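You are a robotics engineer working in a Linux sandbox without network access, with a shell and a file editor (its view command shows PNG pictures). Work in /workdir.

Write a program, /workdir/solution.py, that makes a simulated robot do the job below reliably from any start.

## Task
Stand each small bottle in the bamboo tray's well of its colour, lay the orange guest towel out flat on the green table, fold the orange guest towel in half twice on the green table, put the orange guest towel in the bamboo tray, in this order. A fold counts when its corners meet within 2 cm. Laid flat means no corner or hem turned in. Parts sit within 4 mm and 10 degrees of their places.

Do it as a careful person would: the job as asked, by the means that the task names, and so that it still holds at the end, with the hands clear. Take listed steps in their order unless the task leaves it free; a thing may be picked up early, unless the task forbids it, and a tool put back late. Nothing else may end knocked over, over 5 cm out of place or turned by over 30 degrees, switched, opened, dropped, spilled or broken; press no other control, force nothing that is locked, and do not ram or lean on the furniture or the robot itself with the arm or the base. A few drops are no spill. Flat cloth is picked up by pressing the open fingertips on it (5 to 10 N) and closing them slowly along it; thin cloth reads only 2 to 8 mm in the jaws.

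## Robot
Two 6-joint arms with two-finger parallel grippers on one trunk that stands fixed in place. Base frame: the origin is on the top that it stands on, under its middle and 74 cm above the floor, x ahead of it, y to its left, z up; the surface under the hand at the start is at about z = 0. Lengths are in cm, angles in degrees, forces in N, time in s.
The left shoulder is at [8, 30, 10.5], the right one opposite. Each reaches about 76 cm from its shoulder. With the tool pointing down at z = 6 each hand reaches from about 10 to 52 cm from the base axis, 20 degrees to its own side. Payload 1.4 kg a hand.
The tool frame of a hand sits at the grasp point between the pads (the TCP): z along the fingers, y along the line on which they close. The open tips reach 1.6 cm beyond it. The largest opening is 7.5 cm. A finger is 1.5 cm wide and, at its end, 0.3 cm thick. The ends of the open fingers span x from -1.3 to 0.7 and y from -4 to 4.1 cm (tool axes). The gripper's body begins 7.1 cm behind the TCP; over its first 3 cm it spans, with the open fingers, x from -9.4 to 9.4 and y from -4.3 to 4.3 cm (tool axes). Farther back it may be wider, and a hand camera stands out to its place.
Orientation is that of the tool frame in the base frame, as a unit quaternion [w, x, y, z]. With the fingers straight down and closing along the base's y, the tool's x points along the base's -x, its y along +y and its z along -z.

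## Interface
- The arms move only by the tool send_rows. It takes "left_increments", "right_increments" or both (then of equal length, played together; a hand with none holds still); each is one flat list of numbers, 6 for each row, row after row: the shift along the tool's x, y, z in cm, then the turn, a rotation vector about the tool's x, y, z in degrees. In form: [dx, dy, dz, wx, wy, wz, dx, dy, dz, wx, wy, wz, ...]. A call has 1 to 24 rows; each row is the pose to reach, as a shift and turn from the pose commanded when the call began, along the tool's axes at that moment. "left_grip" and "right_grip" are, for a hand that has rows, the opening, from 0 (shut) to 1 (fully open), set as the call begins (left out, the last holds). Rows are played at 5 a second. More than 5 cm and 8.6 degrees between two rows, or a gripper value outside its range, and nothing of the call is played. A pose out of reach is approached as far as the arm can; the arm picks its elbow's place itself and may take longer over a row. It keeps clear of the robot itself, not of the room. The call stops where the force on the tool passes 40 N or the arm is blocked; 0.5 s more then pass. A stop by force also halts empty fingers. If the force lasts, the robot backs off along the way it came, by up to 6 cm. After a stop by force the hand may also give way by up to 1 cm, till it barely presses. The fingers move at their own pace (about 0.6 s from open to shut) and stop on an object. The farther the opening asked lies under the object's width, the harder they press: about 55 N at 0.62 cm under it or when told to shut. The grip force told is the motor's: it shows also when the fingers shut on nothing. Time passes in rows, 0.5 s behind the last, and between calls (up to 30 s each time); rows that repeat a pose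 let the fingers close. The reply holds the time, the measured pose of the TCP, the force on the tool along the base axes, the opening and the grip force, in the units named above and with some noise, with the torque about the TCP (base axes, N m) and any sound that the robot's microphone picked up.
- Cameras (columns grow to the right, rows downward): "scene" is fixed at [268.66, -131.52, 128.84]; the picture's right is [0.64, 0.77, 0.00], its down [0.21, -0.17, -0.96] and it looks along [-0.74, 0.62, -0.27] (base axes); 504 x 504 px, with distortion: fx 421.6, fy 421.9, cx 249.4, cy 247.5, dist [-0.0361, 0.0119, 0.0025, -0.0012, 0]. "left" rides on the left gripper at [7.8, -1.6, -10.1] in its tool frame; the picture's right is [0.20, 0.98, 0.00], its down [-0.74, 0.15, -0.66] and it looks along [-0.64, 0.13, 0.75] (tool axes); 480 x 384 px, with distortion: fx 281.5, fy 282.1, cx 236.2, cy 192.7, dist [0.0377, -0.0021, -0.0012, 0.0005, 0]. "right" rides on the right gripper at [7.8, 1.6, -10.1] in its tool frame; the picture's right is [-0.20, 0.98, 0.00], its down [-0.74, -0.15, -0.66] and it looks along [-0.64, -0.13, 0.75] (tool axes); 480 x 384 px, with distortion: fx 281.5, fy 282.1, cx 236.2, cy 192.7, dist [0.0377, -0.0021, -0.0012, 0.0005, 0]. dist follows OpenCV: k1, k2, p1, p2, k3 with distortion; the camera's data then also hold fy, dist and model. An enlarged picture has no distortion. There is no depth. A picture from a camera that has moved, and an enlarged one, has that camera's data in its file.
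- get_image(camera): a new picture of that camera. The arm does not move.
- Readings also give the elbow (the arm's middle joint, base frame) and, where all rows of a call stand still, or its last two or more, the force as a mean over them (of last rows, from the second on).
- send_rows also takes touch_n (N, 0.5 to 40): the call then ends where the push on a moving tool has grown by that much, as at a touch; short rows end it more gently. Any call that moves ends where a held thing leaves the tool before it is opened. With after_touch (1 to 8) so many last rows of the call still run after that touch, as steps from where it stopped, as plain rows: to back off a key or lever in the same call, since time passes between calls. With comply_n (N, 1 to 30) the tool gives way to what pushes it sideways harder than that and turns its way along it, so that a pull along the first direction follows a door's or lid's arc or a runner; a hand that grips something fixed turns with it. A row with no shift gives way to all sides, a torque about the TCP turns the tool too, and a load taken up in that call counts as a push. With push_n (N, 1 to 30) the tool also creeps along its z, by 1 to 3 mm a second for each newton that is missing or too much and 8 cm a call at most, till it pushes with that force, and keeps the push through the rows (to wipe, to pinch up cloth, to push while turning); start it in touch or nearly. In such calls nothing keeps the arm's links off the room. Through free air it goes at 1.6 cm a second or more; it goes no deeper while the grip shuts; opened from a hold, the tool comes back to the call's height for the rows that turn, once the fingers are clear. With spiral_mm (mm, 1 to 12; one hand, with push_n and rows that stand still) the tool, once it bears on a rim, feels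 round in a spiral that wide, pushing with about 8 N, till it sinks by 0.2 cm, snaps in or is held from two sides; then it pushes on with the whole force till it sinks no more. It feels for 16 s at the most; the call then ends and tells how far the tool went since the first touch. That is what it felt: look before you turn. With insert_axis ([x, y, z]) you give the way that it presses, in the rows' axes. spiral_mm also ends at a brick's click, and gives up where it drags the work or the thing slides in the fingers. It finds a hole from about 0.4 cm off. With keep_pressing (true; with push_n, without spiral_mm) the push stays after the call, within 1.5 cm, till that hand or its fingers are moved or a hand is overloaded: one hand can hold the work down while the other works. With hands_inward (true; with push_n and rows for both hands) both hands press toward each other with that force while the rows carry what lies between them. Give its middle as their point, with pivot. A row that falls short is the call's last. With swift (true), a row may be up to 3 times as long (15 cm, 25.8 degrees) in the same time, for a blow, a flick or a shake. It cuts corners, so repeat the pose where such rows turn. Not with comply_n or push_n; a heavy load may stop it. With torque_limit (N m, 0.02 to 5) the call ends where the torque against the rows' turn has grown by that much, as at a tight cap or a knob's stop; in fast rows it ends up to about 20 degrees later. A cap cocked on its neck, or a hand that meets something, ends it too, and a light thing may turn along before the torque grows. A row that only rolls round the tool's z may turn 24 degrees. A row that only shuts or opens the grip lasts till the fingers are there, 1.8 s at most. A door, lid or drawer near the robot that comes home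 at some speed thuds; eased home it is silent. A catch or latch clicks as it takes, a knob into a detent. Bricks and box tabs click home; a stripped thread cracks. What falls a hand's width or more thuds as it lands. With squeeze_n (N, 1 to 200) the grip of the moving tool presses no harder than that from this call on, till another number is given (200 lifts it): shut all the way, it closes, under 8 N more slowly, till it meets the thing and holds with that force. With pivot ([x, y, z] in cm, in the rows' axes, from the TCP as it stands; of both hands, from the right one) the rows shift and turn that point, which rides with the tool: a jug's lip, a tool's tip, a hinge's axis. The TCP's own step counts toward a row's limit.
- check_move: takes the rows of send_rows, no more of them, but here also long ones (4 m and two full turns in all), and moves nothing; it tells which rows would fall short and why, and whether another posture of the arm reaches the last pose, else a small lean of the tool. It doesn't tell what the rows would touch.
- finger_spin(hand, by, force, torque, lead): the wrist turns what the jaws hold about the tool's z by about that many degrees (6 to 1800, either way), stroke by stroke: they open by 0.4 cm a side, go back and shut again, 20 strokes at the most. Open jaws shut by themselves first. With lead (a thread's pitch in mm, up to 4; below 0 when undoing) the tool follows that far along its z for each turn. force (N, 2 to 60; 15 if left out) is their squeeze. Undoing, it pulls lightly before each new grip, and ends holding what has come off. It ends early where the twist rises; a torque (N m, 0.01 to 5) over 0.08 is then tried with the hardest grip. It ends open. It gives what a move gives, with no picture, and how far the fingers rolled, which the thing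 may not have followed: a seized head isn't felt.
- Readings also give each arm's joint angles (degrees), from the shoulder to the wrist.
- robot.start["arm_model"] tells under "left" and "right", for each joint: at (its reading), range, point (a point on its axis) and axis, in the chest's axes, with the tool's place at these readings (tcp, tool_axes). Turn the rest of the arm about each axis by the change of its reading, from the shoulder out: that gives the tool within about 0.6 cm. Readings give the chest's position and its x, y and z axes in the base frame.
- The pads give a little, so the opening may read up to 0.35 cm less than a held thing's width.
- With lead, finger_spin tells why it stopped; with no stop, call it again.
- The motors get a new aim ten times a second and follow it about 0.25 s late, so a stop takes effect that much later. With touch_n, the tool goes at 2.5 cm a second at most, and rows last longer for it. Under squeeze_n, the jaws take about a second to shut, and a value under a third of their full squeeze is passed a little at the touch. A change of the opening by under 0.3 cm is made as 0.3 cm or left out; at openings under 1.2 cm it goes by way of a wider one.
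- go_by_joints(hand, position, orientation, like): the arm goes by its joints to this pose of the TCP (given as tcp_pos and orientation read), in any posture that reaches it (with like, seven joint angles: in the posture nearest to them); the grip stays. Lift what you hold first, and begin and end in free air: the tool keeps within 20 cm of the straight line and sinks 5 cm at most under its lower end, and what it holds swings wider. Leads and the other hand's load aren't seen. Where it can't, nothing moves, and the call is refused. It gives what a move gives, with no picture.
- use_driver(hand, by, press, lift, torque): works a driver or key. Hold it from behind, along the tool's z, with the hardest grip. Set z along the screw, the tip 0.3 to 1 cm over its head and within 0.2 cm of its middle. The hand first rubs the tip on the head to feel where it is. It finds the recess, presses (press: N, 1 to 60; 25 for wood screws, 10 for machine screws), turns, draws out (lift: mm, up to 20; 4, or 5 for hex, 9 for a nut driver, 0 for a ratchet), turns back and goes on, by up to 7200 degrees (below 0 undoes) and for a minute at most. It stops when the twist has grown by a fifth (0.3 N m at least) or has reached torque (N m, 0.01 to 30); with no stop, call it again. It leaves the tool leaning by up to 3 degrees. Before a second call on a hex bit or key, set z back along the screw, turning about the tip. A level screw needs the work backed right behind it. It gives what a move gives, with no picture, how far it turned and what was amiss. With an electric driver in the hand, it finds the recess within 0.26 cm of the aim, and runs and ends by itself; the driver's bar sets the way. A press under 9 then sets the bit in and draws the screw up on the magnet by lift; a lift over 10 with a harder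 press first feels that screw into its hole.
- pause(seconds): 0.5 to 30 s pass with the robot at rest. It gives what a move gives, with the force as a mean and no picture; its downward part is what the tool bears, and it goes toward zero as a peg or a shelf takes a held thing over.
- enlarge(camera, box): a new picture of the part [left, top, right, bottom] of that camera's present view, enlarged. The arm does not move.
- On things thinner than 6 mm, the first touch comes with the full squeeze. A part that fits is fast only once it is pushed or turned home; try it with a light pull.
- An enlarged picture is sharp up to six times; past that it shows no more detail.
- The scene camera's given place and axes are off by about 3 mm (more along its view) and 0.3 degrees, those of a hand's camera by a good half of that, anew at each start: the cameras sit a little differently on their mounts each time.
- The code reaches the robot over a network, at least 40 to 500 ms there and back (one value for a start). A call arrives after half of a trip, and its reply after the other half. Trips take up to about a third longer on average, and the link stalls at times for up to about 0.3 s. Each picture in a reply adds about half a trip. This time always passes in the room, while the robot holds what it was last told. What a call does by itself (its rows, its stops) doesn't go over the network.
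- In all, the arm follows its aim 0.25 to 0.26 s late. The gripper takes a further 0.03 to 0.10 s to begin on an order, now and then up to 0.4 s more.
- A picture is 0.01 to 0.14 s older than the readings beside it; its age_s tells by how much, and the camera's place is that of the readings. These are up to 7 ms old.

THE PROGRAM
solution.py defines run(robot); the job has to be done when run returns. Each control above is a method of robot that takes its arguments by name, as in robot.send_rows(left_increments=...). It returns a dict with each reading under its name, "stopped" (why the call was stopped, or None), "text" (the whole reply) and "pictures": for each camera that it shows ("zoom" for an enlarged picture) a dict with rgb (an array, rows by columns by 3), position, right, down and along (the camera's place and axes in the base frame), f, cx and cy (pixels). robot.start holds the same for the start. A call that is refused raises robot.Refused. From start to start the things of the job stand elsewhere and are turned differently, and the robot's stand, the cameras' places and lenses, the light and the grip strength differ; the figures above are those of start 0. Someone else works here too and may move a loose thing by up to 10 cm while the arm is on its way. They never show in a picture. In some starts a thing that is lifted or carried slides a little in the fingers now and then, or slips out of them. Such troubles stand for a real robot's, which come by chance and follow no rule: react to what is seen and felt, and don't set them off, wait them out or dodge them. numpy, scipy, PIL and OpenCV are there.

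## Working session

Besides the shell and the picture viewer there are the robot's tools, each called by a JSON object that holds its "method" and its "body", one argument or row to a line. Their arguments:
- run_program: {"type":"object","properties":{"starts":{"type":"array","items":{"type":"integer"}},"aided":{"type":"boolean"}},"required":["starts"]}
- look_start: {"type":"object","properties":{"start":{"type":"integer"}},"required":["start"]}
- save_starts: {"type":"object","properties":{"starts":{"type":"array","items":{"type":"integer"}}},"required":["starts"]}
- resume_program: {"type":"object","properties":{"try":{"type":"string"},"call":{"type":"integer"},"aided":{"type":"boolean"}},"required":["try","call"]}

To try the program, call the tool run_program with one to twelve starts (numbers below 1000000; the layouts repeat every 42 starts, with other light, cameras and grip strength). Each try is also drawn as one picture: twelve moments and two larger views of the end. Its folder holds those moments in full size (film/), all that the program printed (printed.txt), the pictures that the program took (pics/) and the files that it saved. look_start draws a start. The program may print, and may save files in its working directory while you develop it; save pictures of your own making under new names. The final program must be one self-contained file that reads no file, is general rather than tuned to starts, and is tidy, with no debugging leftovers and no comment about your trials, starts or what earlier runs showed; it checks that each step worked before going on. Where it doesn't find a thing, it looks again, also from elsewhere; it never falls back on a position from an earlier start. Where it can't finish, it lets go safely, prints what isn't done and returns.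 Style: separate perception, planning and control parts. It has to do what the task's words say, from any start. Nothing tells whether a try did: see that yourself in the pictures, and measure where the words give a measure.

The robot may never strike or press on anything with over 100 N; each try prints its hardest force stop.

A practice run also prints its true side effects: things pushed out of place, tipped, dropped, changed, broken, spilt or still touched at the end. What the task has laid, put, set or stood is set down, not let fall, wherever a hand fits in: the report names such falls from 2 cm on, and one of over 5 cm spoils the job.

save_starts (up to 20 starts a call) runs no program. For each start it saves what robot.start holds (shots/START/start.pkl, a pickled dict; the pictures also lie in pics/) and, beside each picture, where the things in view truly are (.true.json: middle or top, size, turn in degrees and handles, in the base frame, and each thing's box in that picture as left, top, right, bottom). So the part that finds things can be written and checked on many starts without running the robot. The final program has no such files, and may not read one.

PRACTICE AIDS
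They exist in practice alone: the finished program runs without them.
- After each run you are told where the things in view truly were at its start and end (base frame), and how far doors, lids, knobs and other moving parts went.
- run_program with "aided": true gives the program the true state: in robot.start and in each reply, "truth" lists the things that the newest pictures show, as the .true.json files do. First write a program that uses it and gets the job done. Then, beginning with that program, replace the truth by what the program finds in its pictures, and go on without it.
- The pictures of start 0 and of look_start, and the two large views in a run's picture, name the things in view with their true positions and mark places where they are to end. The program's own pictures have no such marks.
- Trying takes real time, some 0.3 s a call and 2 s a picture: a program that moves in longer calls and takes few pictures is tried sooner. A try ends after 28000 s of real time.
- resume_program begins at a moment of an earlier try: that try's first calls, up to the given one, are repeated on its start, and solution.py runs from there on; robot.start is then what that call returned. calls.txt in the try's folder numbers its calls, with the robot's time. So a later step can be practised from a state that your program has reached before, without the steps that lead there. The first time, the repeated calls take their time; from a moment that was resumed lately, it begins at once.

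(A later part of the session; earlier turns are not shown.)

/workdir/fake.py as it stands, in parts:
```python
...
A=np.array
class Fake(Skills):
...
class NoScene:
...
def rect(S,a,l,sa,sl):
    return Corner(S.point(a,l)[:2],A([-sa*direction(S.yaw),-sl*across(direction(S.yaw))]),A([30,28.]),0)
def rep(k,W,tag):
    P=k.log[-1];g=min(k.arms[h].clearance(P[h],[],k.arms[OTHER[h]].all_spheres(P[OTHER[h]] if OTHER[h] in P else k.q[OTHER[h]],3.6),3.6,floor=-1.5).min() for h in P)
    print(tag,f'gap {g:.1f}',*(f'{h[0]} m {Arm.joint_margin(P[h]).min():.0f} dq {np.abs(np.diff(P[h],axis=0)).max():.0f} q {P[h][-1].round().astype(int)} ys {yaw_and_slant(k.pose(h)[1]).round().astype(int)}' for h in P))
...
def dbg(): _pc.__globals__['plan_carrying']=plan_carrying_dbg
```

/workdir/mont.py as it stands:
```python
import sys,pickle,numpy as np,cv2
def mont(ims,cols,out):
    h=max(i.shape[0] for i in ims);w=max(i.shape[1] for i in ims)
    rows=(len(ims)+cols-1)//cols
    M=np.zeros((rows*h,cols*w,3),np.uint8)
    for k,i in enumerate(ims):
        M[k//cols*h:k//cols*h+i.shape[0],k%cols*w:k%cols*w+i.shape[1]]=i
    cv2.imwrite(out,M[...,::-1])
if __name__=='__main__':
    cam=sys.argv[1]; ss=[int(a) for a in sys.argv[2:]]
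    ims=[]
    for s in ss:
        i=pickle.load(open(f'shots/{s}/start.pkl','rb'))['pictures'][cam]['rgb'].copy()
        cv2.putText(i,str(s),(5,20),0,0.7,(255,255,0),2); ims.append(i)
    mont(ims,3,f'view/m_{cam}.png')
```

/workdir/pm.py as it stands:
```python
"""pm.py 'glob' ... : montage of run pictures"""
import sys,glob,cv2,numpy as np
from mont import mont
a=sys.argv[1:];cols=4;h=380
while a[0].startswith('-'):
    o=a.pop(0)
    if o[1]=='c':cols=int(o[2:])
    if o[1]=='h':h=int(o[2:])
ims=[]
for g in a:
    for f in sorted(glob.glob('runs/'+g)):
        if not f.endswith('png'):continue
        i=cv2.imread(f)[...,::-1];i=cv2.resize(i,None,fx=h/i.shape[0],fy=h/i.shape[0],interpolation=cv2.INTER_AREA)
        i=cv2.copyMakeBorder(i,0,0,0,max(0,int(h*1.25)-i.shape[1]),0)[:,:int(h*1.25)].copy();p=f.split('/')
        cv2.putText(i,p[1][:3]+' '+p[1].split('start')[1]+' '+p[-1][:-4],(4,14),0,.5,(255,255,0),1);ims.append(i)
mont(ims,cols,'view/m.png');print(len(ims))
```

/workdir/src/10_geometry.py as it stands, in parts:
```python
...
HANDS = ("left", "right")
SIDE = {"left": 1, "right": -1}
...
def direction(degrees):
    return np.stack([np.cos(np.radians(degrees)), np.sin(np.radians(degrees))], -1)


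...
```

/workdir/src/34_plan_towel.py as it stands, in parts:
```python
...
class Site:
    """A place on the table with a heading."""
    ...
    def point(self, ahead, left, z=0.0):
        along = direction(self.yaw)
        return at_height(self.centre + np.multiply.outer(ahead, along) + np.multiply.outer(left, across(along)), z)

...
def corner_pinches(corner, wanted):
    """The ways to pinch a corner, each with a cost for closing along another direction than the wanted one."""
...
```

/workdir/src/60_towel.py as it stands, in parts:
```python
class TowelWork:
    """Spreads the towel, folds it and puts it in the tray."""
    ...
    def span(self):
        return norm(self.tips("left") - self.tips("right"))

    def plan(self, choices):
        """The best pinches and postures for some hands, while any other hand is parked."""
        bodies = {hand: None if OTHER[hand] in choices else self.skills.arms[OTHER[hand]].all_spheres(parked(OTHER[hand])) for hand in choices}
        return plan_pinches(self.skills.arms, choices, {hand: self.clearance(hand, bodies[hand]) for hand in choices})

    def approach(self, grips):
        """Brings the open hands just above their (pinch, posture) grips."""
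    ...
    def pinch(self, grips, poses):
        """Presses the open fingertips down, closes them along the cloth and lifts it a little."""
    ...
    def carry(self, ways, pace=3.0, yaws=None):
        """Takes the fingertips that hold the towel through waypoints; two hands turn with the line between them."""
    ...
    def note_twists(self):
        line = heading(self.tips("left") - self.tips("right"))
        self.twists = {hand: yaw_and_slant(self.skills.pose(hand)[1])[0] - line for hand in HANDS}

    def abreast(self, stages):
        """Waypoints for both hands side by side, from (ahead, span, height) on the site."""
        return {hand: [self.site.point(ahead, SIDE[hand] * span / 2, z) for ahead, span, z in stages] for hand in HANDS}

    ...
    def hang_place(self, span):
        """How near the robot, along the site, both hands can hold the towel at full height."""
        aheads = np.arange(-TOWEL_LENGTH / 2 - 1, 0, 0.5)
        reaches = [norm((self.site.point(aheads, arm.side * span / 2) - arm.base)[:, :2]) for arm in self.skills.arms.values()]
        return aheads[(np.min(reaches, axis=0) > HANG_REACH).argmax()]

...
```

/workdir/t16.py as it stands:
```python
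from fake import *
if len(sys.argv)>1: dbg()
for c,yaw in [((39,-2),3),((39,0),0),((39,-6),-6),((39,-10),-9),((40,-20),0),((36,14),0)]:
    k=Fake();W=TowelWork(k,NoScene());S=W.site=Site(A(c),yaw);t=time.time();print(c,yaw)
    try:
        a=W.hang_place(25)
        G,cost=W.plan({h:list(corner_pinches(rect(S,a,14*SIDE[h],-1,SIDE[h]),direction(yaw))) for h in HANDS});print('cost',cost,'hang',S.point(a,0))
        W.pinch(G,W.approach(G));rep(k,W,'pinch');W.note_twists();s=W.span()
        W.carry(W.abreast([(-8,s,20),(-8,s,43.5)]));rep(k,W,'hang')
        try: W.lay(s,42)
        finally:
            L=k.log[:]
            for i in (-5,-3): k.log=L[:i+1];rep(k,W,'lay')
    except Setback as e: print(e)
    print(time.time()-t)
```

```bash
cd /workdir && cat src/55_bottles.py; sed -n 1,140p src/20_perception.py
```

```text
class BottleWork:
    """Brings the bottles into their wells, handing them over on the table where need be."""

    def __init__(self, skills, scene):
        self.skills, self.scene = skills, scene
        self.hand = self.colour = self.held = self.origin = self.first_view = None

    def clearance(self, opening=BOTTLE_OPENING, floor=-0.8, **more):
        return self.skills.clearance(self.hand, floor, blocks=self.scene.blocks(self.colour), opening=opening, **more)

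    def foot(self):
        place, axes = self.skills.pose(self.hand)
        return place + axes @ self.held.foot

    def grips_bottle(self):
        return 1.6 < self.skills.width(self.hand) < 3.3

    def pick(self, hand, colour):
        """Takes a bottle by its body, after a last look from just above it."""
        self.hand, self.colour = hand, colour
        skills, arm, bottle = self.skills, self.skills.arms[hand], self.scene.bottles[colour]
        axes = arm.pose(plan_bottle_grip(arm, bottle, self.clearance()))[1]
        skills.travel(hand, arm.reach(at_height(bottle.point(GRIP_HEIGHT), HOVER), axes), BOTTLE_OPENING)
        if bottle.stands:
            cap = find_cap(skills.snap(hand), colour, bottle.cap[2], bottle.cap, 3.0)
            if cap is None or norm(cap - bottle.cap) > 1.5:
                raise Setback(f"the {colour} bottle is not where it was")
            bottle = self.scene.bottles[colour] = bottle_under(cap)
        grip = bottle.point(GRIP_HEIGHT)
        moved = skills.glide({hand: [(grip + 4.5 * UP, axes), (grip, axes)]}, SLOW)
        if not moved or skills.settle(hand, grip, axes, 0.15) > 0.7:
            raise Setback(f"something is in the way of the {colour} bottle")
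        skills.set_jaws({hand: 0}, 4)
        if not self.grips_bottle():
            raise Setback(f"the jaws missed the {colour} bottle")
        self.held = bottle_in_hand(bottle, *skills.pose(hand))
        self.origin = bottle.foot if bottle.stands else None
        self.first_view = skills.snap(hand)

    def move(self, path, pace):
        if not self.skills.follow({self.hand: path}, pace) or not self.grips_bottle():
            self.scene.bottles[self.colour] = Bottle(self.foot(), UP)
            raise Setback(f"the {self.colour} bottle did not get there")

    def move_foot(self, foot, axes):
        self.move(self.skills.line(self.hand, [(foot - axes @ self.held.foot, axes)]), SLOW)

    def check_hold(self):
        """Looks at the held bottle; if it has slid, the hold is corrected and the step given up."""
        view = self.skills.snap(self.hand)
        slide = measure_slide(self.first_view, view, self.held)
        if slide is None or abs(slide) > 0.22 or self.skills.width(self.hand) < 2.45:
            self.held = Bottle(self.held.point(-3.0 if slide is None else -slide), self.held.axis)
            raise Setback(f"the {self.colour} bottle has slid in the jaws")
        return view

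    def swing_over(self, goal):
        """Turns a bottle that lay on the table, in the air, until it is just above its place."""
        skills, arm = self.skills, self.skills.arms[self.hand]
        self.move_foot(self.foot() + 4 * UP, skills.pose(self.hand)[1])
        place, axes = arm.pose(goal)
        clearance = self.clearance(3.6, 0.0, load=bottle_spheres(self.held))
        self.move(plan_travel(skills.joints(self.hand), arm.reach(place + 2.5 * UP, axes), clearance, skills.random), 3.0)

    def carry(self, foot, check_before=None):
        """Carries the bottle to just above a point; gives the tool's axes for standing it there.

        Before it passes over the block `check_before`, its hold is checked.
        """
        skills, arm = self.skills, self.skills.arms[self.hand]
        goal = plan_standing(arm, self.held, foot, self.clearance(3.6))
        if (skills.pose(self.hand)[1] @ self.held.axis)[2] < 0.8:
            self.swing_over(goal)
            return arm.pose(goal)[1]
        blocks = self.scene.blocks(self.colour) + [self.scene.table.heap]
        path = plan_carry(arm, skills.joints(self.hand), goal, self.held, blocks, self.clearance(3.6))
        first = 0 if check_before is None else (check_before.side_distance(arm.pose(path)[0]) < 4).argmax()
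        if first > 8:
            self.move(path[:first + 1], 3.0)
            self.check_hold()
            path = path[first:]
        self.move(path, 3.0)
        return arm.pose(goal)[1]

    def let_go(self, opening):
        self.skills.set_jaws({self.hand: opening})
        self.held = None
        self.skills.rise(self.hand)

    def set_down(self, foot, check=True):
        axes = self.carry(foot)
        if check and not looks_bare(self.check_hold(), foot):
            raise Setback("something lies where the bottle was to stand")
        self.move_foot(foot + 0.8 * UP, axes)
        if axes[2, 2] < -0.9:
            self.skills.hold_still([self.hand], 8 if check else 16, push_n=4)
        else:
            self.move_foot(foot, axes)
        self.scene.bottles[self.colour] = Bottle(at_height(self.foot(), foot[2]), UP)
        self.let_go(BOTTLE_OPENING)

    def stand_up(self):
        """Stands up a bottle that lay, or at least lays it down the way that allows it."""
        skills, arm = self.skills, self.skills.arms[self.hand]
        spot = self.bare_spot([self.hand], self.foot())
        try:
            plan_standing(arm, self.held, spot, self.clearance(3.6))
        except Setback:
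            place, axes = arm.pose(goal := plan_lying(arm, self.held, at_height(spot, 1.9), self.clearance()))
            self.swing_over(goal)
            skills.glide({self.hand: [(place, axes)]}, SLOW)
            self.scene.bottles[self.colour] = Bottle(self.foot(), axes @ self.held.axis)
            self.let_go(BOTTLE_OPENING)
            raise Setback(f"the {self.colour} bottle had to be turned first") from None
        self.set_down(spot, check=False)

    def insert(self):
        """Stands the held bottle in its well, and checks by depth and by sight that it is in."""
        skills, scene, hand, colour = self.skills, self.scene, self.hand, self.colour
        well = scene.tray.wells[colour]
        axes = self.carry(well, scene.tray.block)
        self.move_foot(well + 2.4 * UP, axes)
        pairs = scene.sight_wells([self.check_hold()], 1.0)
        if not len(pairs):
            raise Setback("the wells are not where they were")
        was, seen = pairs[norm(pairs[:, 0] - well[:2]).argmin()]
        well = well + at_height(seen - was, 0)
        for width in (4, 8):
            skills.settle(hand, well + 0.6 * UP - axes @ self.held.foot, axes)
            skills.hold_still([hand], 12, push_n=6, spiral_mm=width)
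            if self.foot()[2] < TRAY_TOP - 0.6:
                break
        else:
            raise Setback(f"the {colour} bottle does not go into its well")
        skills.hold_still([hand], 4, push_n=4)
        self.let_go(3.8)
        cap = find_cap(skills.snap(hand), colour, TRAY_FLOOR + BOTTLE_HEIGHT, well, 2.5)
        scene.bottles[colour] = Bottle(well, UP) if cap is None else bottle_under(cap)
        if not scene.is_seated(colour):
            raise Setback(f"the {colour} bottle does not stand in its well")

    def bare_spot(self, hands, near):
        blocks = self.scene.blocks(self.colour) + [self.scene.table.heap]
        return plan_bare_spot([self.skills.arms[hand] for hand in hands], self.scene.table, blocks, near)

    def pick_with_either(self, colour):
        """Takes the bottle with the hand nearer to it, or else with the other one."""
        hand = nearest_hand(self.scene.bottles[colour].foot)
        self.hand, self.colour = hand, colour
        try:
            plan_bottle_grip(self.skills.arms[hand], self.scene.bottles[colour], self.clearance())
        except Setback:
            hand = OTHER[hand]
        self.pick(hand, colour)

    def bring(self, colour):
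        skills, scene = self.skills, self.scene
        if scene.is_seated(colour):
            return
        well, bottle = scene.tray.wells[colour], scene.bottles[colour]
        placer = nearest_hand(scene.tray.centre)
        if not bottle.stands:
            self.pick_with_either(colour)
            self.stand_up()
            skills.park(self.hand)
        if norm((scene.bottles[colour].foot - skills.arms[placer].base)[:2]) > EASY_REACH:
            self.pick_with_either(colour)
            self.set_down(self.bare_spot(HANDS, well))
            skills.park(self.hand)
        self.pick(placer, colour)
        self.insert()
        skills.park(placer)

    def free_hands(self):
        """Puts back a bottle that is still held and draws both arms back."""
        if self.held is not None and self.grips_bottle():
            self.skills.shift({self.hand: max(TRAY_TOP + 1 - self.foot()[2], 0.1) * UP})
            self.set_down(self.bare_spot(HANDS, self.foot()) if self.origin is None else self.origin, check=False)
        self.held = None
        for hand in sorted(HANDS, key=lambda hand: hand != self.hand):
            self.skills.set_jaws({hand: max(self.skills.width(hand), BOTTLE_OPENING)})
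            self.skills.park(hand)

    def recover(self):
        self.free_hands()
        self.scene.review()

    def run(self):
        side = SIDE[nearest_hand(self.scene.tray.centre)]
        for colour in sorted(COLOURS, key=lambda colour: -side * self.scene.tray.wells[colour][1]):
            persist(lambda: self.bring(colour), 7, self.recover)

# ======================================================================================
# Perception: pictures, bottles, wells and the calibration from them
# ======================================================================================

LOG_CHANNELS = np.array([[1 / 3, -0.5, 1.0], [1 / 3, 1.0, 0.0], [1 / 3, -0.5, -1.0]], np.float32)
TABLE_SHADE = np.array([-0.5, 0.185, 0.075])
COLOURS = {"yellow": (33, 68, 0.56), "green": (92, 150, 0.46), "blue": (200, 245, 0.38),
           "purple": (255, 305, 0.36), "pink": (310, 360, 0.18)}
SHADES = {**COLOURS, "table": (66, 150, 0.12, 0.4, 0.3), "towel": (4, 31, 0.45), "bamboo": (31, 52, 0.3),
          "label": (-1, 70, -1, 0.25, 0.55), "ground": (60, 170, 0.1, 0.7, 0.12)}
PICTURE_SIZE = np.array([480, 384])


def to_hsv(image):
    return cv2.cvtColor(image, cv2.COLOR_RGB2HSV).transpose(2, 0, 1)


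def shade_mask(hsv, hue_low, hue_high, least_saturation, most_saturation=1.1, least_value=0.15):
    hue, saturation, value = hsv
    return ((hue > hue_low) & (hue < hue_high) & (saturation > least_saturation)
            & (saturation < most_saturation) & (value > least_value))


class Camera:
    """A hand's camera; it keeps the white balance that it finds from the table's colour."""

    def __init__(self, arm, picture):
        self.arm = arm
        self.lens = np.array([[picture["f"], 0, picture["cx"]], [0, picture["fy"], picture["cy"]], [0, 0, 1.0]])
        self.distortion = np.array(picture["dist"], float)
        self.table = TABLE_SHADE

    def balanced(self, rgb):
        """The picture with its brightness, warmth and strength of colour set by the table's."""
        logs = np.log((rgb.astype(np.float32) + 3) / 258) @ LOG_CHANNELS
        light, green, warm = np.moveaxis(cv2.blur(logs, (5, 5)), -1, 0)
        table = (light > -1.2) & (green > 0.075) & (green < 0.33) & (np.abs(warm - TABLE_SHADE[2]) < 0.27)
        if table.mean() > 0.04:
            self.table = np.median(logs[table], axis=0)
        strength = np.clip(TABLE_SHADE[1] / self.table[1], 0.75, 1.8)
        logs = (logs - self.table) * [1, strength, strength] + TABLE_SHADE
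        return np.exp(logs @ np.linalg.inv(LOG_CHANNELS)).astype(np.float32)

    def project(self, pose, points):
        local = (np.asarray(points, float) - pose[0]) @ pose[1]
        x, y = np.moveaxis(local[..., :2] / np.maximum(local[..., 2:], 1e-3), -1, 0)
        k1, k2, p1, p2, k3 = self.distortion
        square = np.minimum(x * x + y * y, 2.0)
        radial = 1 + square * (k1 + square * (k2 + square * k3))
        bent = np.stack([x * radial + 2 * p1 * x * y + p2 * (square + 2 * x * x),
                         y * radial + 2 * p2 * x * y + p1 * (square + 2 * y * y)], -1)
        bent[(local[..., 2] < 1) | (square >= 2.0)] = 9.0
        return bent * np.diag(self.lens)[:2] + self.lens[:2, 2]


class View:
    """One picture; its pose follows the arm's calibration as that improves."""

    def __init__(self, camera, picture):
        self.camera = camera
        self.joints = camera.arm.picture_joints(picture)
        self.image = camera.balanced(picture["rgb"])
        self.hsv = to_hsv(cv2.GaussianBlur(self.image, (0, 0), 0.7))

    @property
    def pose(self):
        return self.camera.arm.camera(self.joints)

    def mask(self, shade):
        mask = shade_mask(self.hsv, *SHADES[shade])
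        if shade in ("yellow", "bamboo"):
            mask &= (self.hsv[0] + 45 * self.hsv[1] > 74) == (shade == "yellow")
        return mask.astype(np.float32)

    def project(self, points):
        return self.camera.project(self.pose, points)

    def on_plane(self, pixels, z):
        place, axes = self.pose
        flat = cv2.undistortPoints(np.array(pixels, float).reshape(-1, 1, 2), self.camera.lens, self.camera.distortion)
        rays = np.column_stack([flat[:, 0], np.ones(len(flat))]) @ axes.T
        points = place + rays * (z - place[2]) / np.minimum(rays[:, 2:], -1e-3)
        return points.reshape(np.shape(pixels)[:-1] + (3,))

    def sample(self, layer, points):
        """The layer's values where these points appear; zero outside the picture."""
        pixels = self.project(points).astype(np.float32)
        rows = pixels.reshape(len(pixels), -1, 2)
        return cv2.remap(layer, rows[..., 0], rows[..., 1], cv2.INTER_LINEAR).reshape(pixels.shape[:-1] + layer.shape[2:])

    def patches(self, shade, z, least_pixels=12):
        """Where the patches of a shade lie on a level plane, within the arms' reach."""
        joined = cv2.dilate(self.mask(shade).astype(np.uint8), np.ones((5, 5), np.uint8))
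        count, labels, _, centres = cv2.connectedComponentsWithStats(joined)
        sizes = np.bincount(labels.ravel(), self.mask(shade).ravel(), count)
        places = [self.on_plane(centres[i], z) for i in np.argsort(-sizes)[:4] if sizes[i] >= least_pixels]
        return [place for place in places if 0 < place[0] < 70 and abs(place[1]) < 75]


def plane_grid(centre, reach, step, z):
    ticks = np.arange(-reach, reach + step / 2, step)
    return at_height(np.stack(np.meshgrid(centre[0] + ticks, centre[1] + ticks, indexing="ij"), -1), z)


def disc_kernel(inner, outer, step):
    ticks = np.arange(-round(outer / step), round(outer / step) + 1) * step
    radii = np.hypot(*np.meshgrid(ticks, ticks))
    kernel = ((radii >= inner) & (radii <= outer)).astype(np.float32)
    return kernel / kernel.sum()


def fit_circle(view, centre, radius, usable=None, rays=48):
    """Moves a level circle onto the edge near it; gives its centre and the share of it that fits."""
    spokes = at_height(direction(np.arange(rays) * 360 / rays), 0)
    model = np.column_stack([spokes[:, :2], np.ones(rays)])
    growth, index = 0.0, np.arange(rays)
    for reach in (0.3, 0.24, 0.22):
        ticks = np.linspace(-reach, reach, 25)
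        profile = view.sample(view.image, centre + spokes[:, None] * (radius + growth + ticks)[:, None])
        slope = norm(ndimage.gaussian_filter1d(profile, 1.5, axis=1, order=1))
        peak = slope[:, 1:-1].argmax(axis=1) + 1
        before, top, after = (slope[index, peak + k] for k in (-1, 0, 1))
        between = np.clip(0.5 * (before - after) / np.minimum(before - 2 * top + after, -1e-9), -1, 1)
        misses = ticks[peak] + between * (ticks[1] - ticks[0])
        valid = (top >= before) & (top >= after) & (profile.max(axis=2).min(axis=1) > 0.02)
        if usable is not None:
            valid &= usable(centre, spokes)
        change = np.zeros(3)
        for tolerance in (reach, 0.12, 0.06, 0.05):
            weights = valid * np.minimum(top / (np.median(top) + 1e-9), 1) / (1 + ((misses - model @ change) / tolerance) ** 2)
            change = np.linalg.solve(model.T @ (model * weights[:, None]) + np.diag([0.01, 0.01, 2.0]),
                                     model.T @ (weights * misses) - [0, 0, 2.0 * growth])
        centre, growth = centre + [change[0], change[1], 0], growth + change[2]
    return centre, np.mean(valid & (np.abs(misses - model @ change) < 0.07))


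def find_cap(view, colour, z, near=None, reach=6.0):
    """The centre of the cap of a standing bottle, whose top is at this height, or None."""
    mask = view.mask(colour)
```

```bash
cd /workdir && timeout 300 python3 t16.py; cat lay.py; cat off.py; ls runs
```

```text
(39, -2) 3
cost 5.203682352461635 hang [20.53 -2.97  0.  ]
pinch gap 2.1 l m 35 dq 0 q [-59   1 121  53   1 -28] ys [-87   3  -4] r m 35 dq 0 q [ 49  -8 129  53   0  44] ys [93  3  4]
hang gap 1.7 l m 7 dq 7 q [-50  -5  46  81  10 -45] ys [-90  45 -36] r m 7 dq 7 q [ 42 -10  52  81  -8  61] ys [99 48 31]
lay gap 2.2 l m 7 dq 6 q [-71 -19  58  81  13 -40] ys [-91  33 -12] r m 7 dq 8 q [ 66 -28  65  81 -16  53] ys [98 34 12]
lay gap 1.7 l m 7 dq 7 q [-22  59  42  54   0 -70] ys [-91  33 -12] r m 7 dq 10 q [20 59 42 54  0 78] ys [98 34 12]
2.854076623916626
(39, 0) 0
cost 5.547211031029861 hang [18.  0.  0.]
pinch gap 2.5 l m 35 dq 0 q [-59  -7 128  53   1 -31] ys [-90   3  -4] r m 37 dq 0 q [ 58 -11 131  51   2  32] ys [90  3  8]
hang gap 1.8 l m 7 dq 7 q [-46  -8  49  81   9 -51] ys [-93  46 -34] r m 7 dq 8 q [46 -8 49 81 -9 52] ys [93 46 34]
lay gap 2.5 l m 7 dq 7 q [-75 -27  63  81  15 -42] ys [-94  29 -11] r m 7 dq 7 q [ 75 -27  63  81 -15  42] ys [94 29 11]
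lay gap 1.9 l m 7 dq 10 q [-22  58  42  60   0 -72] ys [-94  29 -11] r m 7 dq 10 q [22 58 42 60  0 72] ys [94 29 11]
2.158883810043335
(39, -6) -6
cost 5.8338886808454 hang [24.08 -4.43  0.  ]
pinch gap 2.5 l m 34 dq 0 q [-52   9 111  54   0 -44] ys [-96   3  -4] r m 35 dq 0 q [ 43  -8 129  53   0  41] ys [84  4  4]
there is no clear way for the hands with the towel
1.3272576332092285
(39, -10) -9
cost 5.866102260975346 hang [26.65 -8.04  0.  ]
pinch gap 2.0 l m 28 dq 0 q [-54  22  95  60   2 -45] ys [-99   3   0] r m 34 dq 0 q [ 33  -9 130  54   1  48] ys [81  4  3]
hang gap 2.0 l m 7 dq 6 q [-50   3  42  79  -2 -78] ys [-129   34  -44] r m 7 dq 7 q [ 29 -21  60  81   1  61] ys [91 52 30]
lay gap 1.8 l m 7 dq 3 q [-55  -2  46  81   0 -76] ys [-108   53  -37] r m 7 dq 6 q [ 39 -28  65  81  -4  58] ys [86 37  4]
lay gap 0.8 l m 7 dq 7 q [-28  68  42  15  -6 -76] ys [-108   53  -37] r m 7 dq 10 q [ 6 59 42 52  0 79] ys [86 37  4]
3.2237181663513184
(40, -20) 0
cost 5.317262050960538 hang [ 27. -20.   0.]
pinch gap 2.5 l m 13 dq 0 q [-63  46  57  75   3 -27] ys [-90   3   0] r m 33 dq 0 q [-17 -10 131  55   1 -73] ys [-90   3   0]
there is no clear way for the hands with the towel
1.326920509338379
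(36, 14) 0
cost 6.097471850042022 hang [27. 14.  0.]
pinch gap 2.5 l m 33 dq 0 q [-20  -9 130  55   1 -70] ys [-90   3   0] r m 27 dq 0 q [59 28 85 61 -1 32] ys [90  3  4]
hang gap 2.3 l m 7 dq 6 q [-25 -28  66  81   6 -73] ys [-94  57 -18] r m 7 dq 7 q [31 10 42 71 64 27] ys [ 95 -11  75]
lay gap 1.5 l m 7 dq 5 q [-27 -30  68  81   8 -72] ys [-97  40  -5] r m 7 dq 3 q [34  8 42 73 58 29] ys [97 51 34]
lay gap 1.1 l m 7 dq 6 q [ -7  61  42  47  -1 -90] ys [-97  40  -5] r m 7 dq 7 q [28 66 42 21  5 66] ys [97 51 34]
2.7905240058898926
import json,glob,numpy as np,cv2
def layout(s):
    T=[]
    for c in ('scene','left','right'): T+=json.load(open(f'/workdir/shots/{s}/pics/000_{c}.true.json'))['things']
    g=lambda n,k='centre':next((o for o in T if o['name']==n and k in o),None)
    tw=g('orange guest towel');
    return dict(table=np.array(tw['centre'][:2])-[12.5,-2.4],bam=g('bamboo tray'),grey=g('small grey tray'),towel=tw,bottles={o['name']:o for o in T if 'bottle' in o['name']})
def rect(c,w,l,yaw):
    a=np.radians(yaw);u=np.array([np.cos(a),np.sin(a)]);v=np.array([-u[1],u[0]]);c=np.array(c[:2])
    return np.array([c+u*w/2*i+v*l/2*j for i,j in((-1,-1),(1,-1),(1,1),(-1,1))])
if __name__=='__main__':
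    from scipy import ndimage
    ims=[]
    for s in range(42):
        L=layout(s);k=2.5
        px=lambda P:np.round(np.c_[(85-np.array(P)[:,1])*k,(66-np.array(P)[:,0])*k]).astype(np.int32)
        im=np.full((int(82*k),int(165*k),3),40,np.uint8)
        cv2.fillPoly(im,[px(rect(L['table'],69,119,0))],(139,174,150))
        for o,col in((L['bam'],(60,140,200)),(L['grey'],(90,90,90))):
            if o: cv2.fillPoly(im,[px(rect(o['centre'],*o['size'][:2],o['yaw']))],col)
        for y in(30,-30): cv2.fillPoly(im,[px(rect((6,y),7,20,0))],(0,0,0))
        cv2.circle(im,tuple(px([[0,0]])[0]),int(4.5*k),(0,0,0),-1)
        free=(im==(139,174,150)).all(2);D=ndimage.distance_transform_edt(free)/k
        best={}
        for yaw in range(-90,90,5):
            K=np.zeros((141,141),np.uint8);P=rect((0,0),44.4,30,yaw);cv2.fillPoly(K,[np.round(np.c_[70-P[:,1]*k,70-P[:,0]*k]).astype(np.int32)],1)
            E=cv2.erode(D.astype(np.float32),K,borderValue=0);
            yy=85-np.arange(E.shape[1])/k;E[:,np.abs(yy)>28]=0
            i=np.unravel_index(E.argmax(),E.shape);best[yaw]=(E[i],66-i[0]/k,85-i[1]/k)
        y=max(best,key=lambda y:best[y][0]);
        cv2.polylines(im,[px(rect(best[y][1:],44.4,30,y))],True,(0,60,255),1);cv2.putText(im,f'{s} c{best[y][0]:.1f} y{y} c0 {best[0][0]:.1f} c90 {best[-90][0]:.1f}',(2,12),0,.45,(255,255,255),1);ims.append(im[...,::-1])
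    from mont import mont
    mont([cv2.resize(i,None,fx=.8,fy=.8,interpolation=cv2.INTER_AREA) for i in ims],5,'view/m.png')
import sys,pickle,time,glob,re,os
_src=''.join(open(f).read() for f in sorted(glob.glob('/workdir/src/[0-9]*.py')))
exec(_src,globals())
np.set_printoptions(precision=2,suppress=True,linewidth=170)
from mont import mont
def load(run,cal=True,upto=10**9):
    start,log=pickle.load(open(f'/workdir/runs/{run}/log.pkl','rb'));arms={h:Arm(h,start) for h in HANDS};cams={h:Camera(arms[h],start['pictures'][h]) for h in HANDS}
    V=[]
    for h,r in log:
        v=View(cams[h],r['pictures'][h]);v.n=r.get('n',0);v.truth=r.get('truth');v.rgb=r['pictures'][h]['rgb'];V.append(v)
    L=None
    f=f'/workdir/runs/{run}/state.pkl'
    if os.path.exists(f):
        st=pickle.load(open(f,'rb'))
        for h in HANDS: arms[h].set_errors(st['errors'][h])
        L=st
    elif cal:
        S=[s for v in V if v.n<=upto for s in sight_landmarks(v)];L,e=calibrate(list(arms.values()),S)
    return arms,V,L
def u8(v): return (np.clip(v.image,0,1)*255).astype(np.uint8)
002_start1
005_start0
006_start0
007_start1
008_start1
009_start1
010_start1
011_start1
012_start1
013_start14
013_start2
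013_start31
013_start7
014_start1
015_start1
016_start1
017_start1
018_start1
018_start14
018_start20
018_start28
018_start32
018_start39
019_start1
019_start32
019_start39
020_start1
020_start17
020_start26
020_start3
020_start39
020_start8
021_start17
021_start26
021_start32
021_start39
022_start1
023_start1
023_start14
023_start39
024_start14
024_start17
024_start3
024_start8
025_start1
025_start14
025_start17
025_start26
025_start3
025_start8
026_start1
026_start14
026_start17
026_start26
026_start3
026_start8
027_start1
028_start1
029_start1
030_start1
```

```bash
cd /workdir && ls runs/030_start1 runs/030_start1/pics | head -60; cat runs/030_start1/printed.txt | tail -30; tail -5 runs/030_start1/calls.txt; cat exp/ed.py; python3 pm.py -c4 -h300 '030_start1/pics/*.png'
```

```text
runs/030_start1:
calls.txt
film
film.png
log.pkl
pics
printed.txt
solution.py
state.pkl
trace.pkl

runs/030_start1/pics:
174_right.json
174_right.png
176_zoom.json
176_zoom.png
189_zoom.json
189_zoom.png
192_zoom.json
192_zoom.png
195_zoom.json
195_zoom.png
196_left.json
196_left.png
197_right.json
197_right.png
200_left.json
200_left.png
201_right.json
201_right.png
203_left.json
203_left.png
204_right.json
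204_right.png
206_left.json
206_left.png
207_right.json
207_right.png
208_zoom.json
208_zoom.png
216_right.json
216_right.png
219_right.json
219_right.png
222_right.json
222_right.png
o_044_flat.png
a TOWEL [[46.6, -17.5, 0.3], [13.2, -17.4, 0.9], [14.9, 9.4, 1.1], [46.7, 9.9, 1.4]] top 1.7 open 0.87 edges [33.41 26.85 31.81 27.42]
down {'left': [0.03, 0.01, -0.34], 'right': [-0.04, -0.1, -0.48]}
STOPPED 10 stopped in row 2 (left hand): the held thing left the tool; the commanded pose is now the 
shut l t=282 p=[44.72  8.95  1.91] z=[-0.1   0.01 -1.  ] F=[-1.96  1.05  1.63] w=0.46 g=49.4 
shut r t=282 p=[ 45.78 -16.47   1.91] z=[-0.06 -0.   -1.  ] F=[0.33 0.61 3.9 ] w=0.79 g=8.5 
got TOWEL [[45.8, -17.5, 3.2], [14.4, -17.0, 1.0], [16.2, 9.7, 0.9], [44.8, 8.8, 4.9]] top 4.9 open 0.86 edges [31.48 26.76 28.89 26.37]
got 13
span 24.426847760829094
hang TOWEL [[54.5, -18.7, 41.9], [52.7, -15.4, 0.4], [57.9, 10.6, 3.1], [54.0, 6.1, 42.7]] top 43.9 open 0.11 edges [41.67 26.65 40.05 24.82]
hang l t=288 p=[54.61  6.47 42.62] z=[ 0.86 -0.42 -0.29] F=[-1.81  0.99 -2.51] w=0.37 g=45.1 
hang r t=288 p=[ 53.32 -17.86  42.78] z=[ 0.89  0.23 -0.39] F=[0.78 0.36 0.53] w=0.24 g=41.3 
laid TOWEL [[13.4, -16.7, 1.4], [48.3, -15.9, 0.3], [46.9, 11.7, 0.5], [14.6, 8.8, 3.2]] top 3.5 open 0.87 edges [34.93 27.64 32.54 25.59]
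laid 21
laid l t=296 p=[14.5   8.59  3.11] z=[-0.02 -0.4  -0.92] F=[ 2.  -0.9  0.9] w=0.37 g=45.4 
laid r t=296 p=[ 13.25 -15.76   3.26] z=[ 0.    0.07 -1.  ] F=[0.6 0.3 1.1] w=0.24 g=41.3 
open TOWEL [[12.1, -16.8, 0.6], [48.3, -15.9, 0.3], [46.9, 11.7, 0.5], [11.3, 9.9, 0.3]] top 1.4 open 0.91 edges [36.21 27.64 35.65 26.71]
flat n 44 C [[12.1, -16.8, 0.6], [48.3, -15.9, 0.3], [46.9, 11.7, 0.5], [11.3, 9.9, 0.3]] open 0.91 top 1.4 area 1108
182 319.8 s send_rows
183 319.8 s get_image
184 321.9 s send_rows
185 322.7 s send_rows
186 322.7 s get_image
def edge_pose(corner,inward,along,opening=4.5,outside=0.7,inset=1.5,tilt=4):
    R=slanted_axes(heading(along),inward*tilt)
    tip=at_height(A(corner)[:2]+along*(inset-0.3)+inward*(opening/2-outside),0.3+opening/2*np.sin(np.radians(tilt)))
    return tip-TIP_REACH*R[:,2],R
def edge_grip(k,d,poses,opening=4.5,push=7,pics=True,drift=None):
    op=opening if isinstance(opening,dict) else dict.fromkeys(poses,opening)
    for h in sorted(poses,key=lambda h:-k.pose(h)[0][0]):
        p,R=poses[h]
        if norm(k.pose(h)[0][:2]-p[:2])>6: k.travel(h,k.arms[h].reach(at_height(p,HOVER),R),op[h])
    k.glide({h:[(p+4*UP,R),(p+1.0*UP,R)] for h,(p,R) in poses.items()},2.0,grips=op)
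    for _ in range(2): k.glide({h:[(p+0.7*UP,R)] for h,(p,R) in poses.items()},1.0)
    k.hold_still(poses,8,push_n=push);print('down',{h:(k.pose(h)[0]-poses[h][0]).round(2).tolist() for h in poses})
    if pics:[d.pic(h) for h in poses]
    k.set_jaws(dict.fromkeys(poses,0.7),4,push_n=push);k.set_jaws(dict.fromkeys(poses,0),2);d.say('shut',*poses)
    if pics:[d.pic(h) for h in poses]
    k.shift(dict.fromkeys(poses,3*UP))
    if pics:[d.pic(h) for h in poses]
def pair_way(S,stages):
    """stages: ahead, span, z, lean"""
    return {h:[(S.point(a,SIDE[h]*s/2,z),S.yaw-90*SIDE[h],direction(S.yaw)*l+direction(S.yaw-90*SIDE[h])*np.interp(a,[-10,5],[14+10*SIDE[h],0])) for a,s,z,l in stages] for h in HANDS}
18
```

View /workdir/view/m.png

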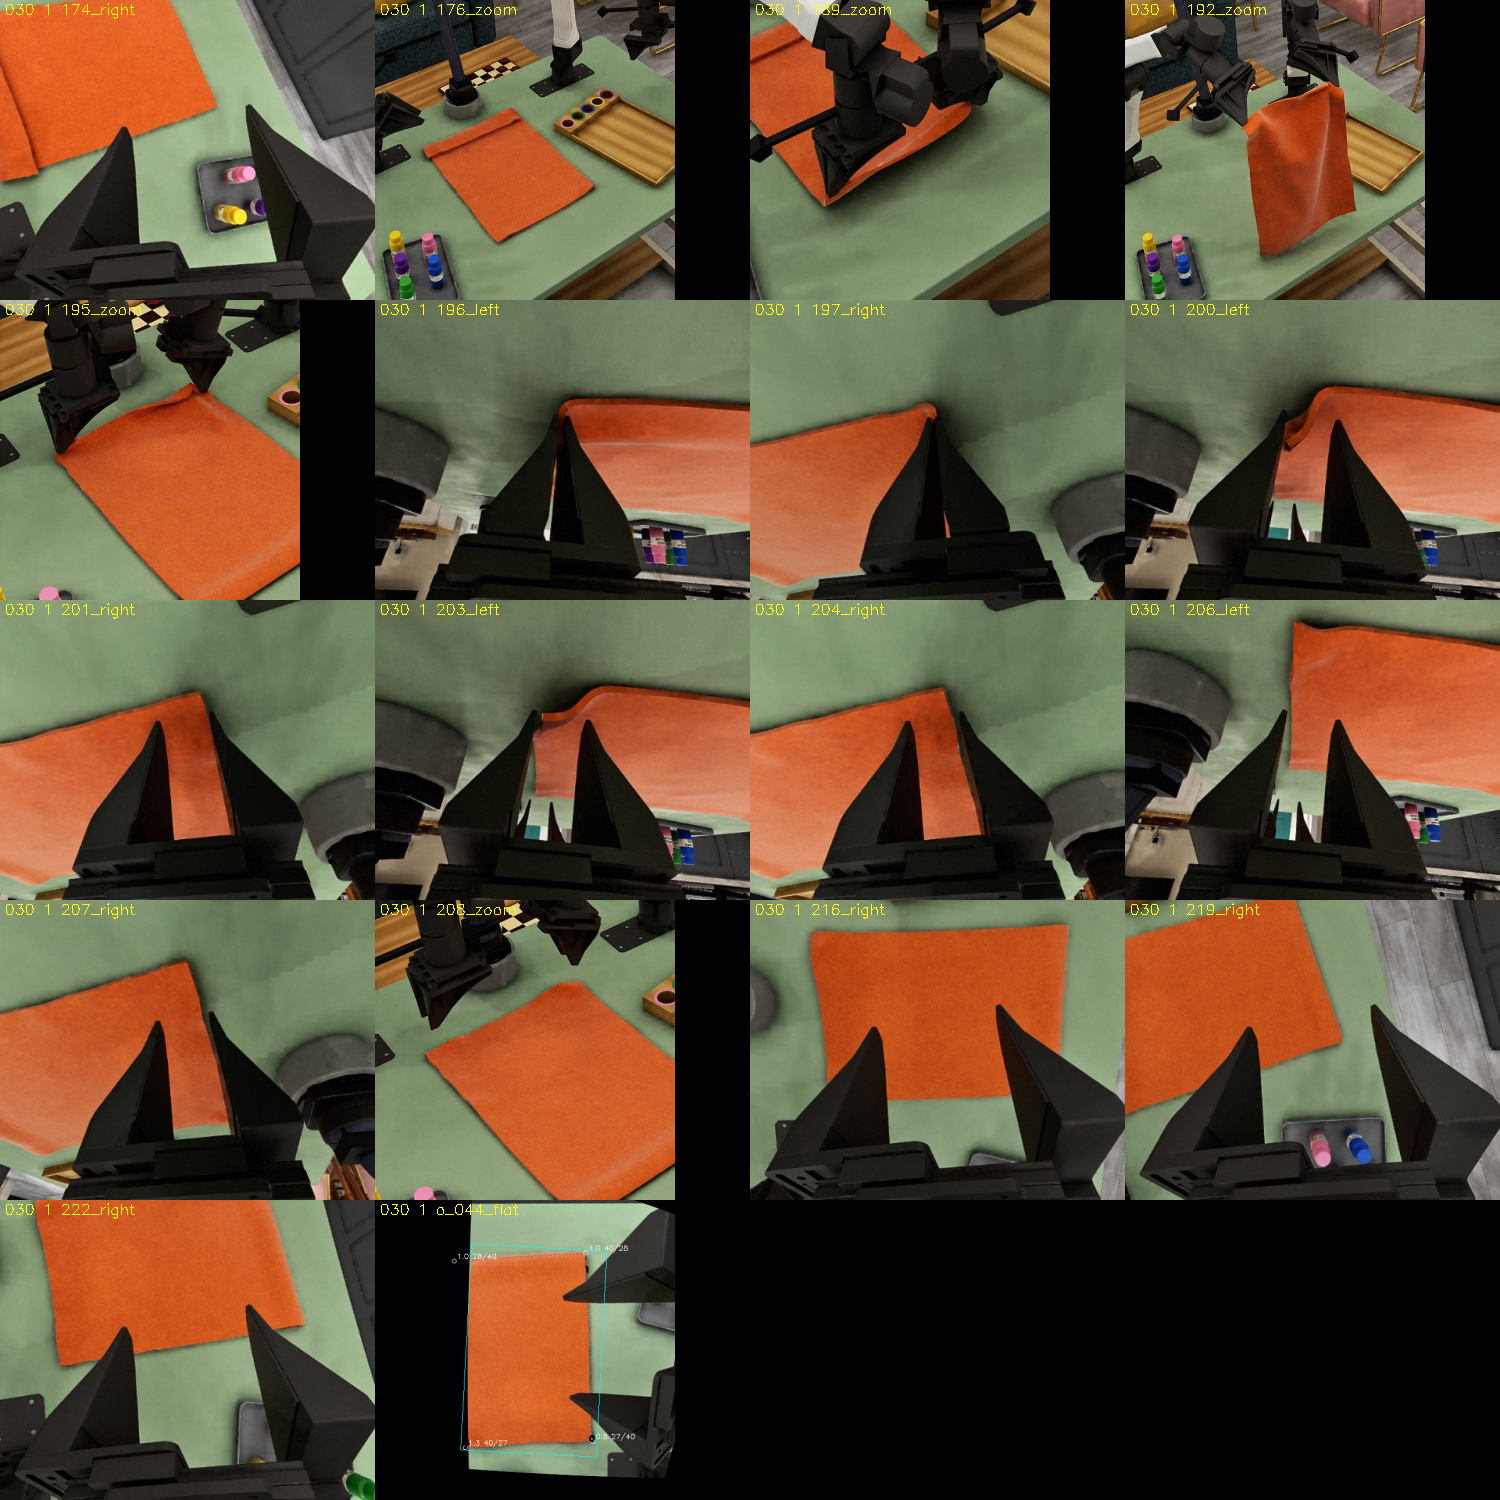

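```bash
cd /workdir && cat > t17.py <<'E'
from fake import *
dbg()
for c,yaw in [((39,-6),-6),((40,-20),0)]:
    k=Fake();W=TowelWork(k,NoScene());S=W.site=Site(A(c),yaw);t=time.time();print(c,yaw)
    try:
        a=W.hang_place(25)
        G,cost=W.plan({h:list(corner_pinches(rect(S,a,14*SIDE[h],-1,SIDE[h]),direction(yaw))) for h in HANDS});print('cost',cost,'hang',S.point(a,0))
        W.pinch(G,W.approach(G));rep(k,W,'pinch');W.note_twists();s=W.span()
        W.carry(W.abreast([(-8,s,20),(-8,s,43.5)]));rep(k,W,'hang')
    except Setback as e: print(e)
E
python3 t17.py
```

```text
(39, -6) -6
cost 5.8338886808454 hang [24.08 -4.43  0.  ]
pinch gap 2.5 l m 34 dq 0 q [-52   9 111  54   0 -44] ys [-96   3  -4] r m 35 dq 0 q [ 43  -8 129  53   0  41] ys [84  4  4]
[4. 4.] [[-52, 9, 111, 54, 0, -44], [43, -8, 129, 53, 0, 41]] [2.7 2.7]
[9. 9.] [[-48, 9, 98, 66, -5, -51], [39, -10, 118, 64, 2, 50]] [3.7 3.7]
[15. 15.] [[-41, 7, 88, 74, -15, -60], [35, -18, 112, 68, 5, 64]] [3.6 3.7]
[20. 20.] [[-33, 6, 79, 79, -26, -69], [26, -30, 114, 62, 16, 85]] [3.5 3.6]
[26. 26.] [[-26, 2, 74, 81, -40, -75], [2, -51, 132, 43, 49, 111]] [3.1 2.8]
[32. 32.] [[-20, -1, 71, 81, -54, -77], [-17, -22, 120, 82, 82, -113]] [2.7 1.4]
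[38. 38.] [[-15, -2, 66, 78, -66, -73], [-18, -23, 106, 81, 78, -111]] [2.2 1.6]
[44. 44.] [[-13, 1, 54, 77, -72, -65], [-18, -21, 91, 81, 77, -111]] [1.9 1.7]
there is no clear way for the hands with the towel
(40, -20) 0
cost 5.317262050960538 hang [ 27. -20.   0.]
pinch gap 2.5 l m 13 dq 0 q [-63  46  57  75   3 -27] ys [-90   3   0] r m 33 dq 0 q [-17 -10 131  55   1 -73] ys [-90   3   0]
[4. 4.] [[-63, 46, 57, 75, 3, -27], [-17, -10, 131, 55, 1, -73]] [3.3 3.3]
[9. 9.] [[-58, 36, 59, 74, -9, -46], [-17, -10, 119, 67, 1, -74]] [3.7 3.7]
[15. 15.] [[-48, 17, 81, 58, -35, -85], [-17, -12, 108, 75, 2, -75]] [3.3 3.7]
[20. 20.] [[-33, 9, 125, -23, -80, -111], [-18, -14, 99, 79, 4, -77]] [1.5 3.7]
[26. 26.] [[-48, -5, 100, 34, -31, -114], [-19, -19, 92, 81, 6, -81]] [3.4 3.7]
[32. 32.] [[-78, 19, 116, -83, 84, 113], [-20, -23, 85, 81, 7, -87]] [1.3 3.7]
[38. 38.] [[-79, 24, 51, 77, 67, -110], [-19, -24, 76, 81, 6, -93]] [2.1 3.7]
[44. 44.] [[-78, 21, 42, 70, 57, -111], [-19, -23, 65, 81, 5, -97]] [2.5 3.7]
there is no clear way for the hands with the towel
```

```bash
cd /workdir && ls runs/02[4-9]*/pics/o_* | head -60; python3 pm.py -c5 -h300 '026_start*/pics/o_*.png' '027_start1/pics/o_*.png' '028_start1/pics/o_*.png'; cat exp/e9.py
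```

```text
runs/025_start1/pics/o_038_heap.png
runs/025_start14/pics/o_042_heap.png
runs/025_start14/pics/o_057_trail.png
runs/025_start17/pics/o_041_heap.png
runs/025_start26/pics/o_042_heap.png
runs/025_start26/pics/o_060_trail.png
runs/025_start26/pics/o_090_trail.png
runs/025_start3/pics/o_041_heap.png
runs/025_start3/pics/o_056_trail.png
runs/025_start3/pics/o_086_trail.png
runs/025_start8/pics/o_040_heap.png
runs/025_start8/pics/o_055_trail.png
runs/025_start8/pics/o_085_trail.png
runs/026_start1/pics/o_009_heap.png
runs/026_start1/pics/o_027_trail.png
runs/026_start1/pics/o_050_trail.png
runs/026_start1/pics/o_088_flat.png
runs/026_start14/pics/o_009_heap.png
runs/026_start14/pics/o_024_trail.png
runs/026_start14/pics/o_043_trail.png
runs/026_start14/pics/o_069_trail.png
runs/026_start14/pics/o_100_flat.png
runs/026_start17/pics/o_010_heap.png
runs/026_start17/pics/o_029_trail.png
runs/026_start17/pics/o_045_trail.png
runs/026_start26/pics/o_009_heap.png
runs/026_start3/pics/o_010_heap.png
runs/026_start3/pics/o_032_trail.png
runs/026_start3/pics/o_058_trail.png
runs/026_start3/pics/o_091_trail.png
runs/026_start8/pics/o_009_heap.png
runs/026_start8/pics/o_030_trail.png
runs/026_start8/pics/o_056_trail.png
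runs/026_start8/pics/o_078_trail.png
runs/027_start1/pics/o_010_a.png
runs/028_start1/pics/o_010_a.png
runs/028_start1/pics/o_054_flat.png
24
def o_pts(o): return o.border[::25]
def take(k,W,d,h,tip,yaw,w):
    global PINCH_OPENING
    for op in (3.5,4.5,5.5):
        PINCH_OPENING=op
        try:
            W.pinch({h:plan_pinch(k.arms[h],W.outline,tip,yaw,w,W.clearance(h))});d.say('got',h);break
        except Setback as e:
            print('miss',op,e);d.say('miss',h);k.set_jaws({h:op});k.rise(h)
    PINCH_OPENING=3.5
@guarded
def run(robot):
    k,sc,d=boot(robot);W=TowelWork(k,sc);sc.bottles={}
    W.site=plan_site(k.arms.values(),sc.table) if 0 else Site(*SITES[d.n])
    k.park('left');k.park('right')
    o=W.look(targets=MAP_CELLS[sc.table.towel][::40]);show(robot,W,'heap')
    c=o.corners[0];h=nearest_hand(c.tip+[0,2]);g=OTHER[h]
    if h!=nearest_hand(W.site.centre): k.park(g)
    take(k,W,d,h,c.tip,0,0.02)
    W.trail(h)
    for it in range(3):
        o=W.look(g);show(robot,W,'trail');P=k.pose(h)[0]
        D=A([norm(at_height(c.tip,0)-P) for c in o.corners]);print([(c.tip.round(1).tolist(),round(float(c.doubt),1),round(x,1)) for c,x in zip(o.corners[:6],D.tolist())])
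        fl=[c for c,x in zip(o.corners,D) if 18<x<28.5 and c.doubt<2.5 and it]
        if fl: c=fl[0];yaw=heading((P[:2]-c.tip)*SIDE[h])-90;w=.1;W.make_room(h,c.tip)
        else: c=max(o.corners,key=lambda c:norm(c.tip-P[:2])-c.doubt/2);yaw=0;w=.02
        take(k,W,d,g,c.tip,yaw,w)
        if fl:
            s,f=hang_test(k,W,d)
            if f<-12: break
        else: W.sweep({h:[(at_height(k.pose(h)[0],max(k.pose(h)[0][2],12)),None,None),W.abreast(20,30,40)[h]] for h in HANDS})
        W.sweep_abreast([(20,37,40),(16,37,33),(-6,37,13),(-14,37,10)],2.5)
        k.glide({h:[(at_height(k.pose(h)[0],6),None)]});W.let_go([h]);h,g=g,h
    else: return
    s-=3;print('short',robot.n,s);d.towel('hang',c=(45,W.site.centre[1],22))
    W.sweep_abreast([(23,s,43),(19,s,39),(-14,s,6),(-20.5,s,2.6)],2.0);d.towel('laid');W.let_go(HANDS)
    k.park(OTHER[nearest_hand(W.site.centre)]);W.look();show(robot,W,'flat')
SITES={17:(A([31.5,0]),0),14:(A([34.5,-5.5]),0),3:(A([31,0]),0),8:(A([31,-1]),0),1:(A([31,-4.5]),-3),26:(A([29.5,-5]),-9)}
```

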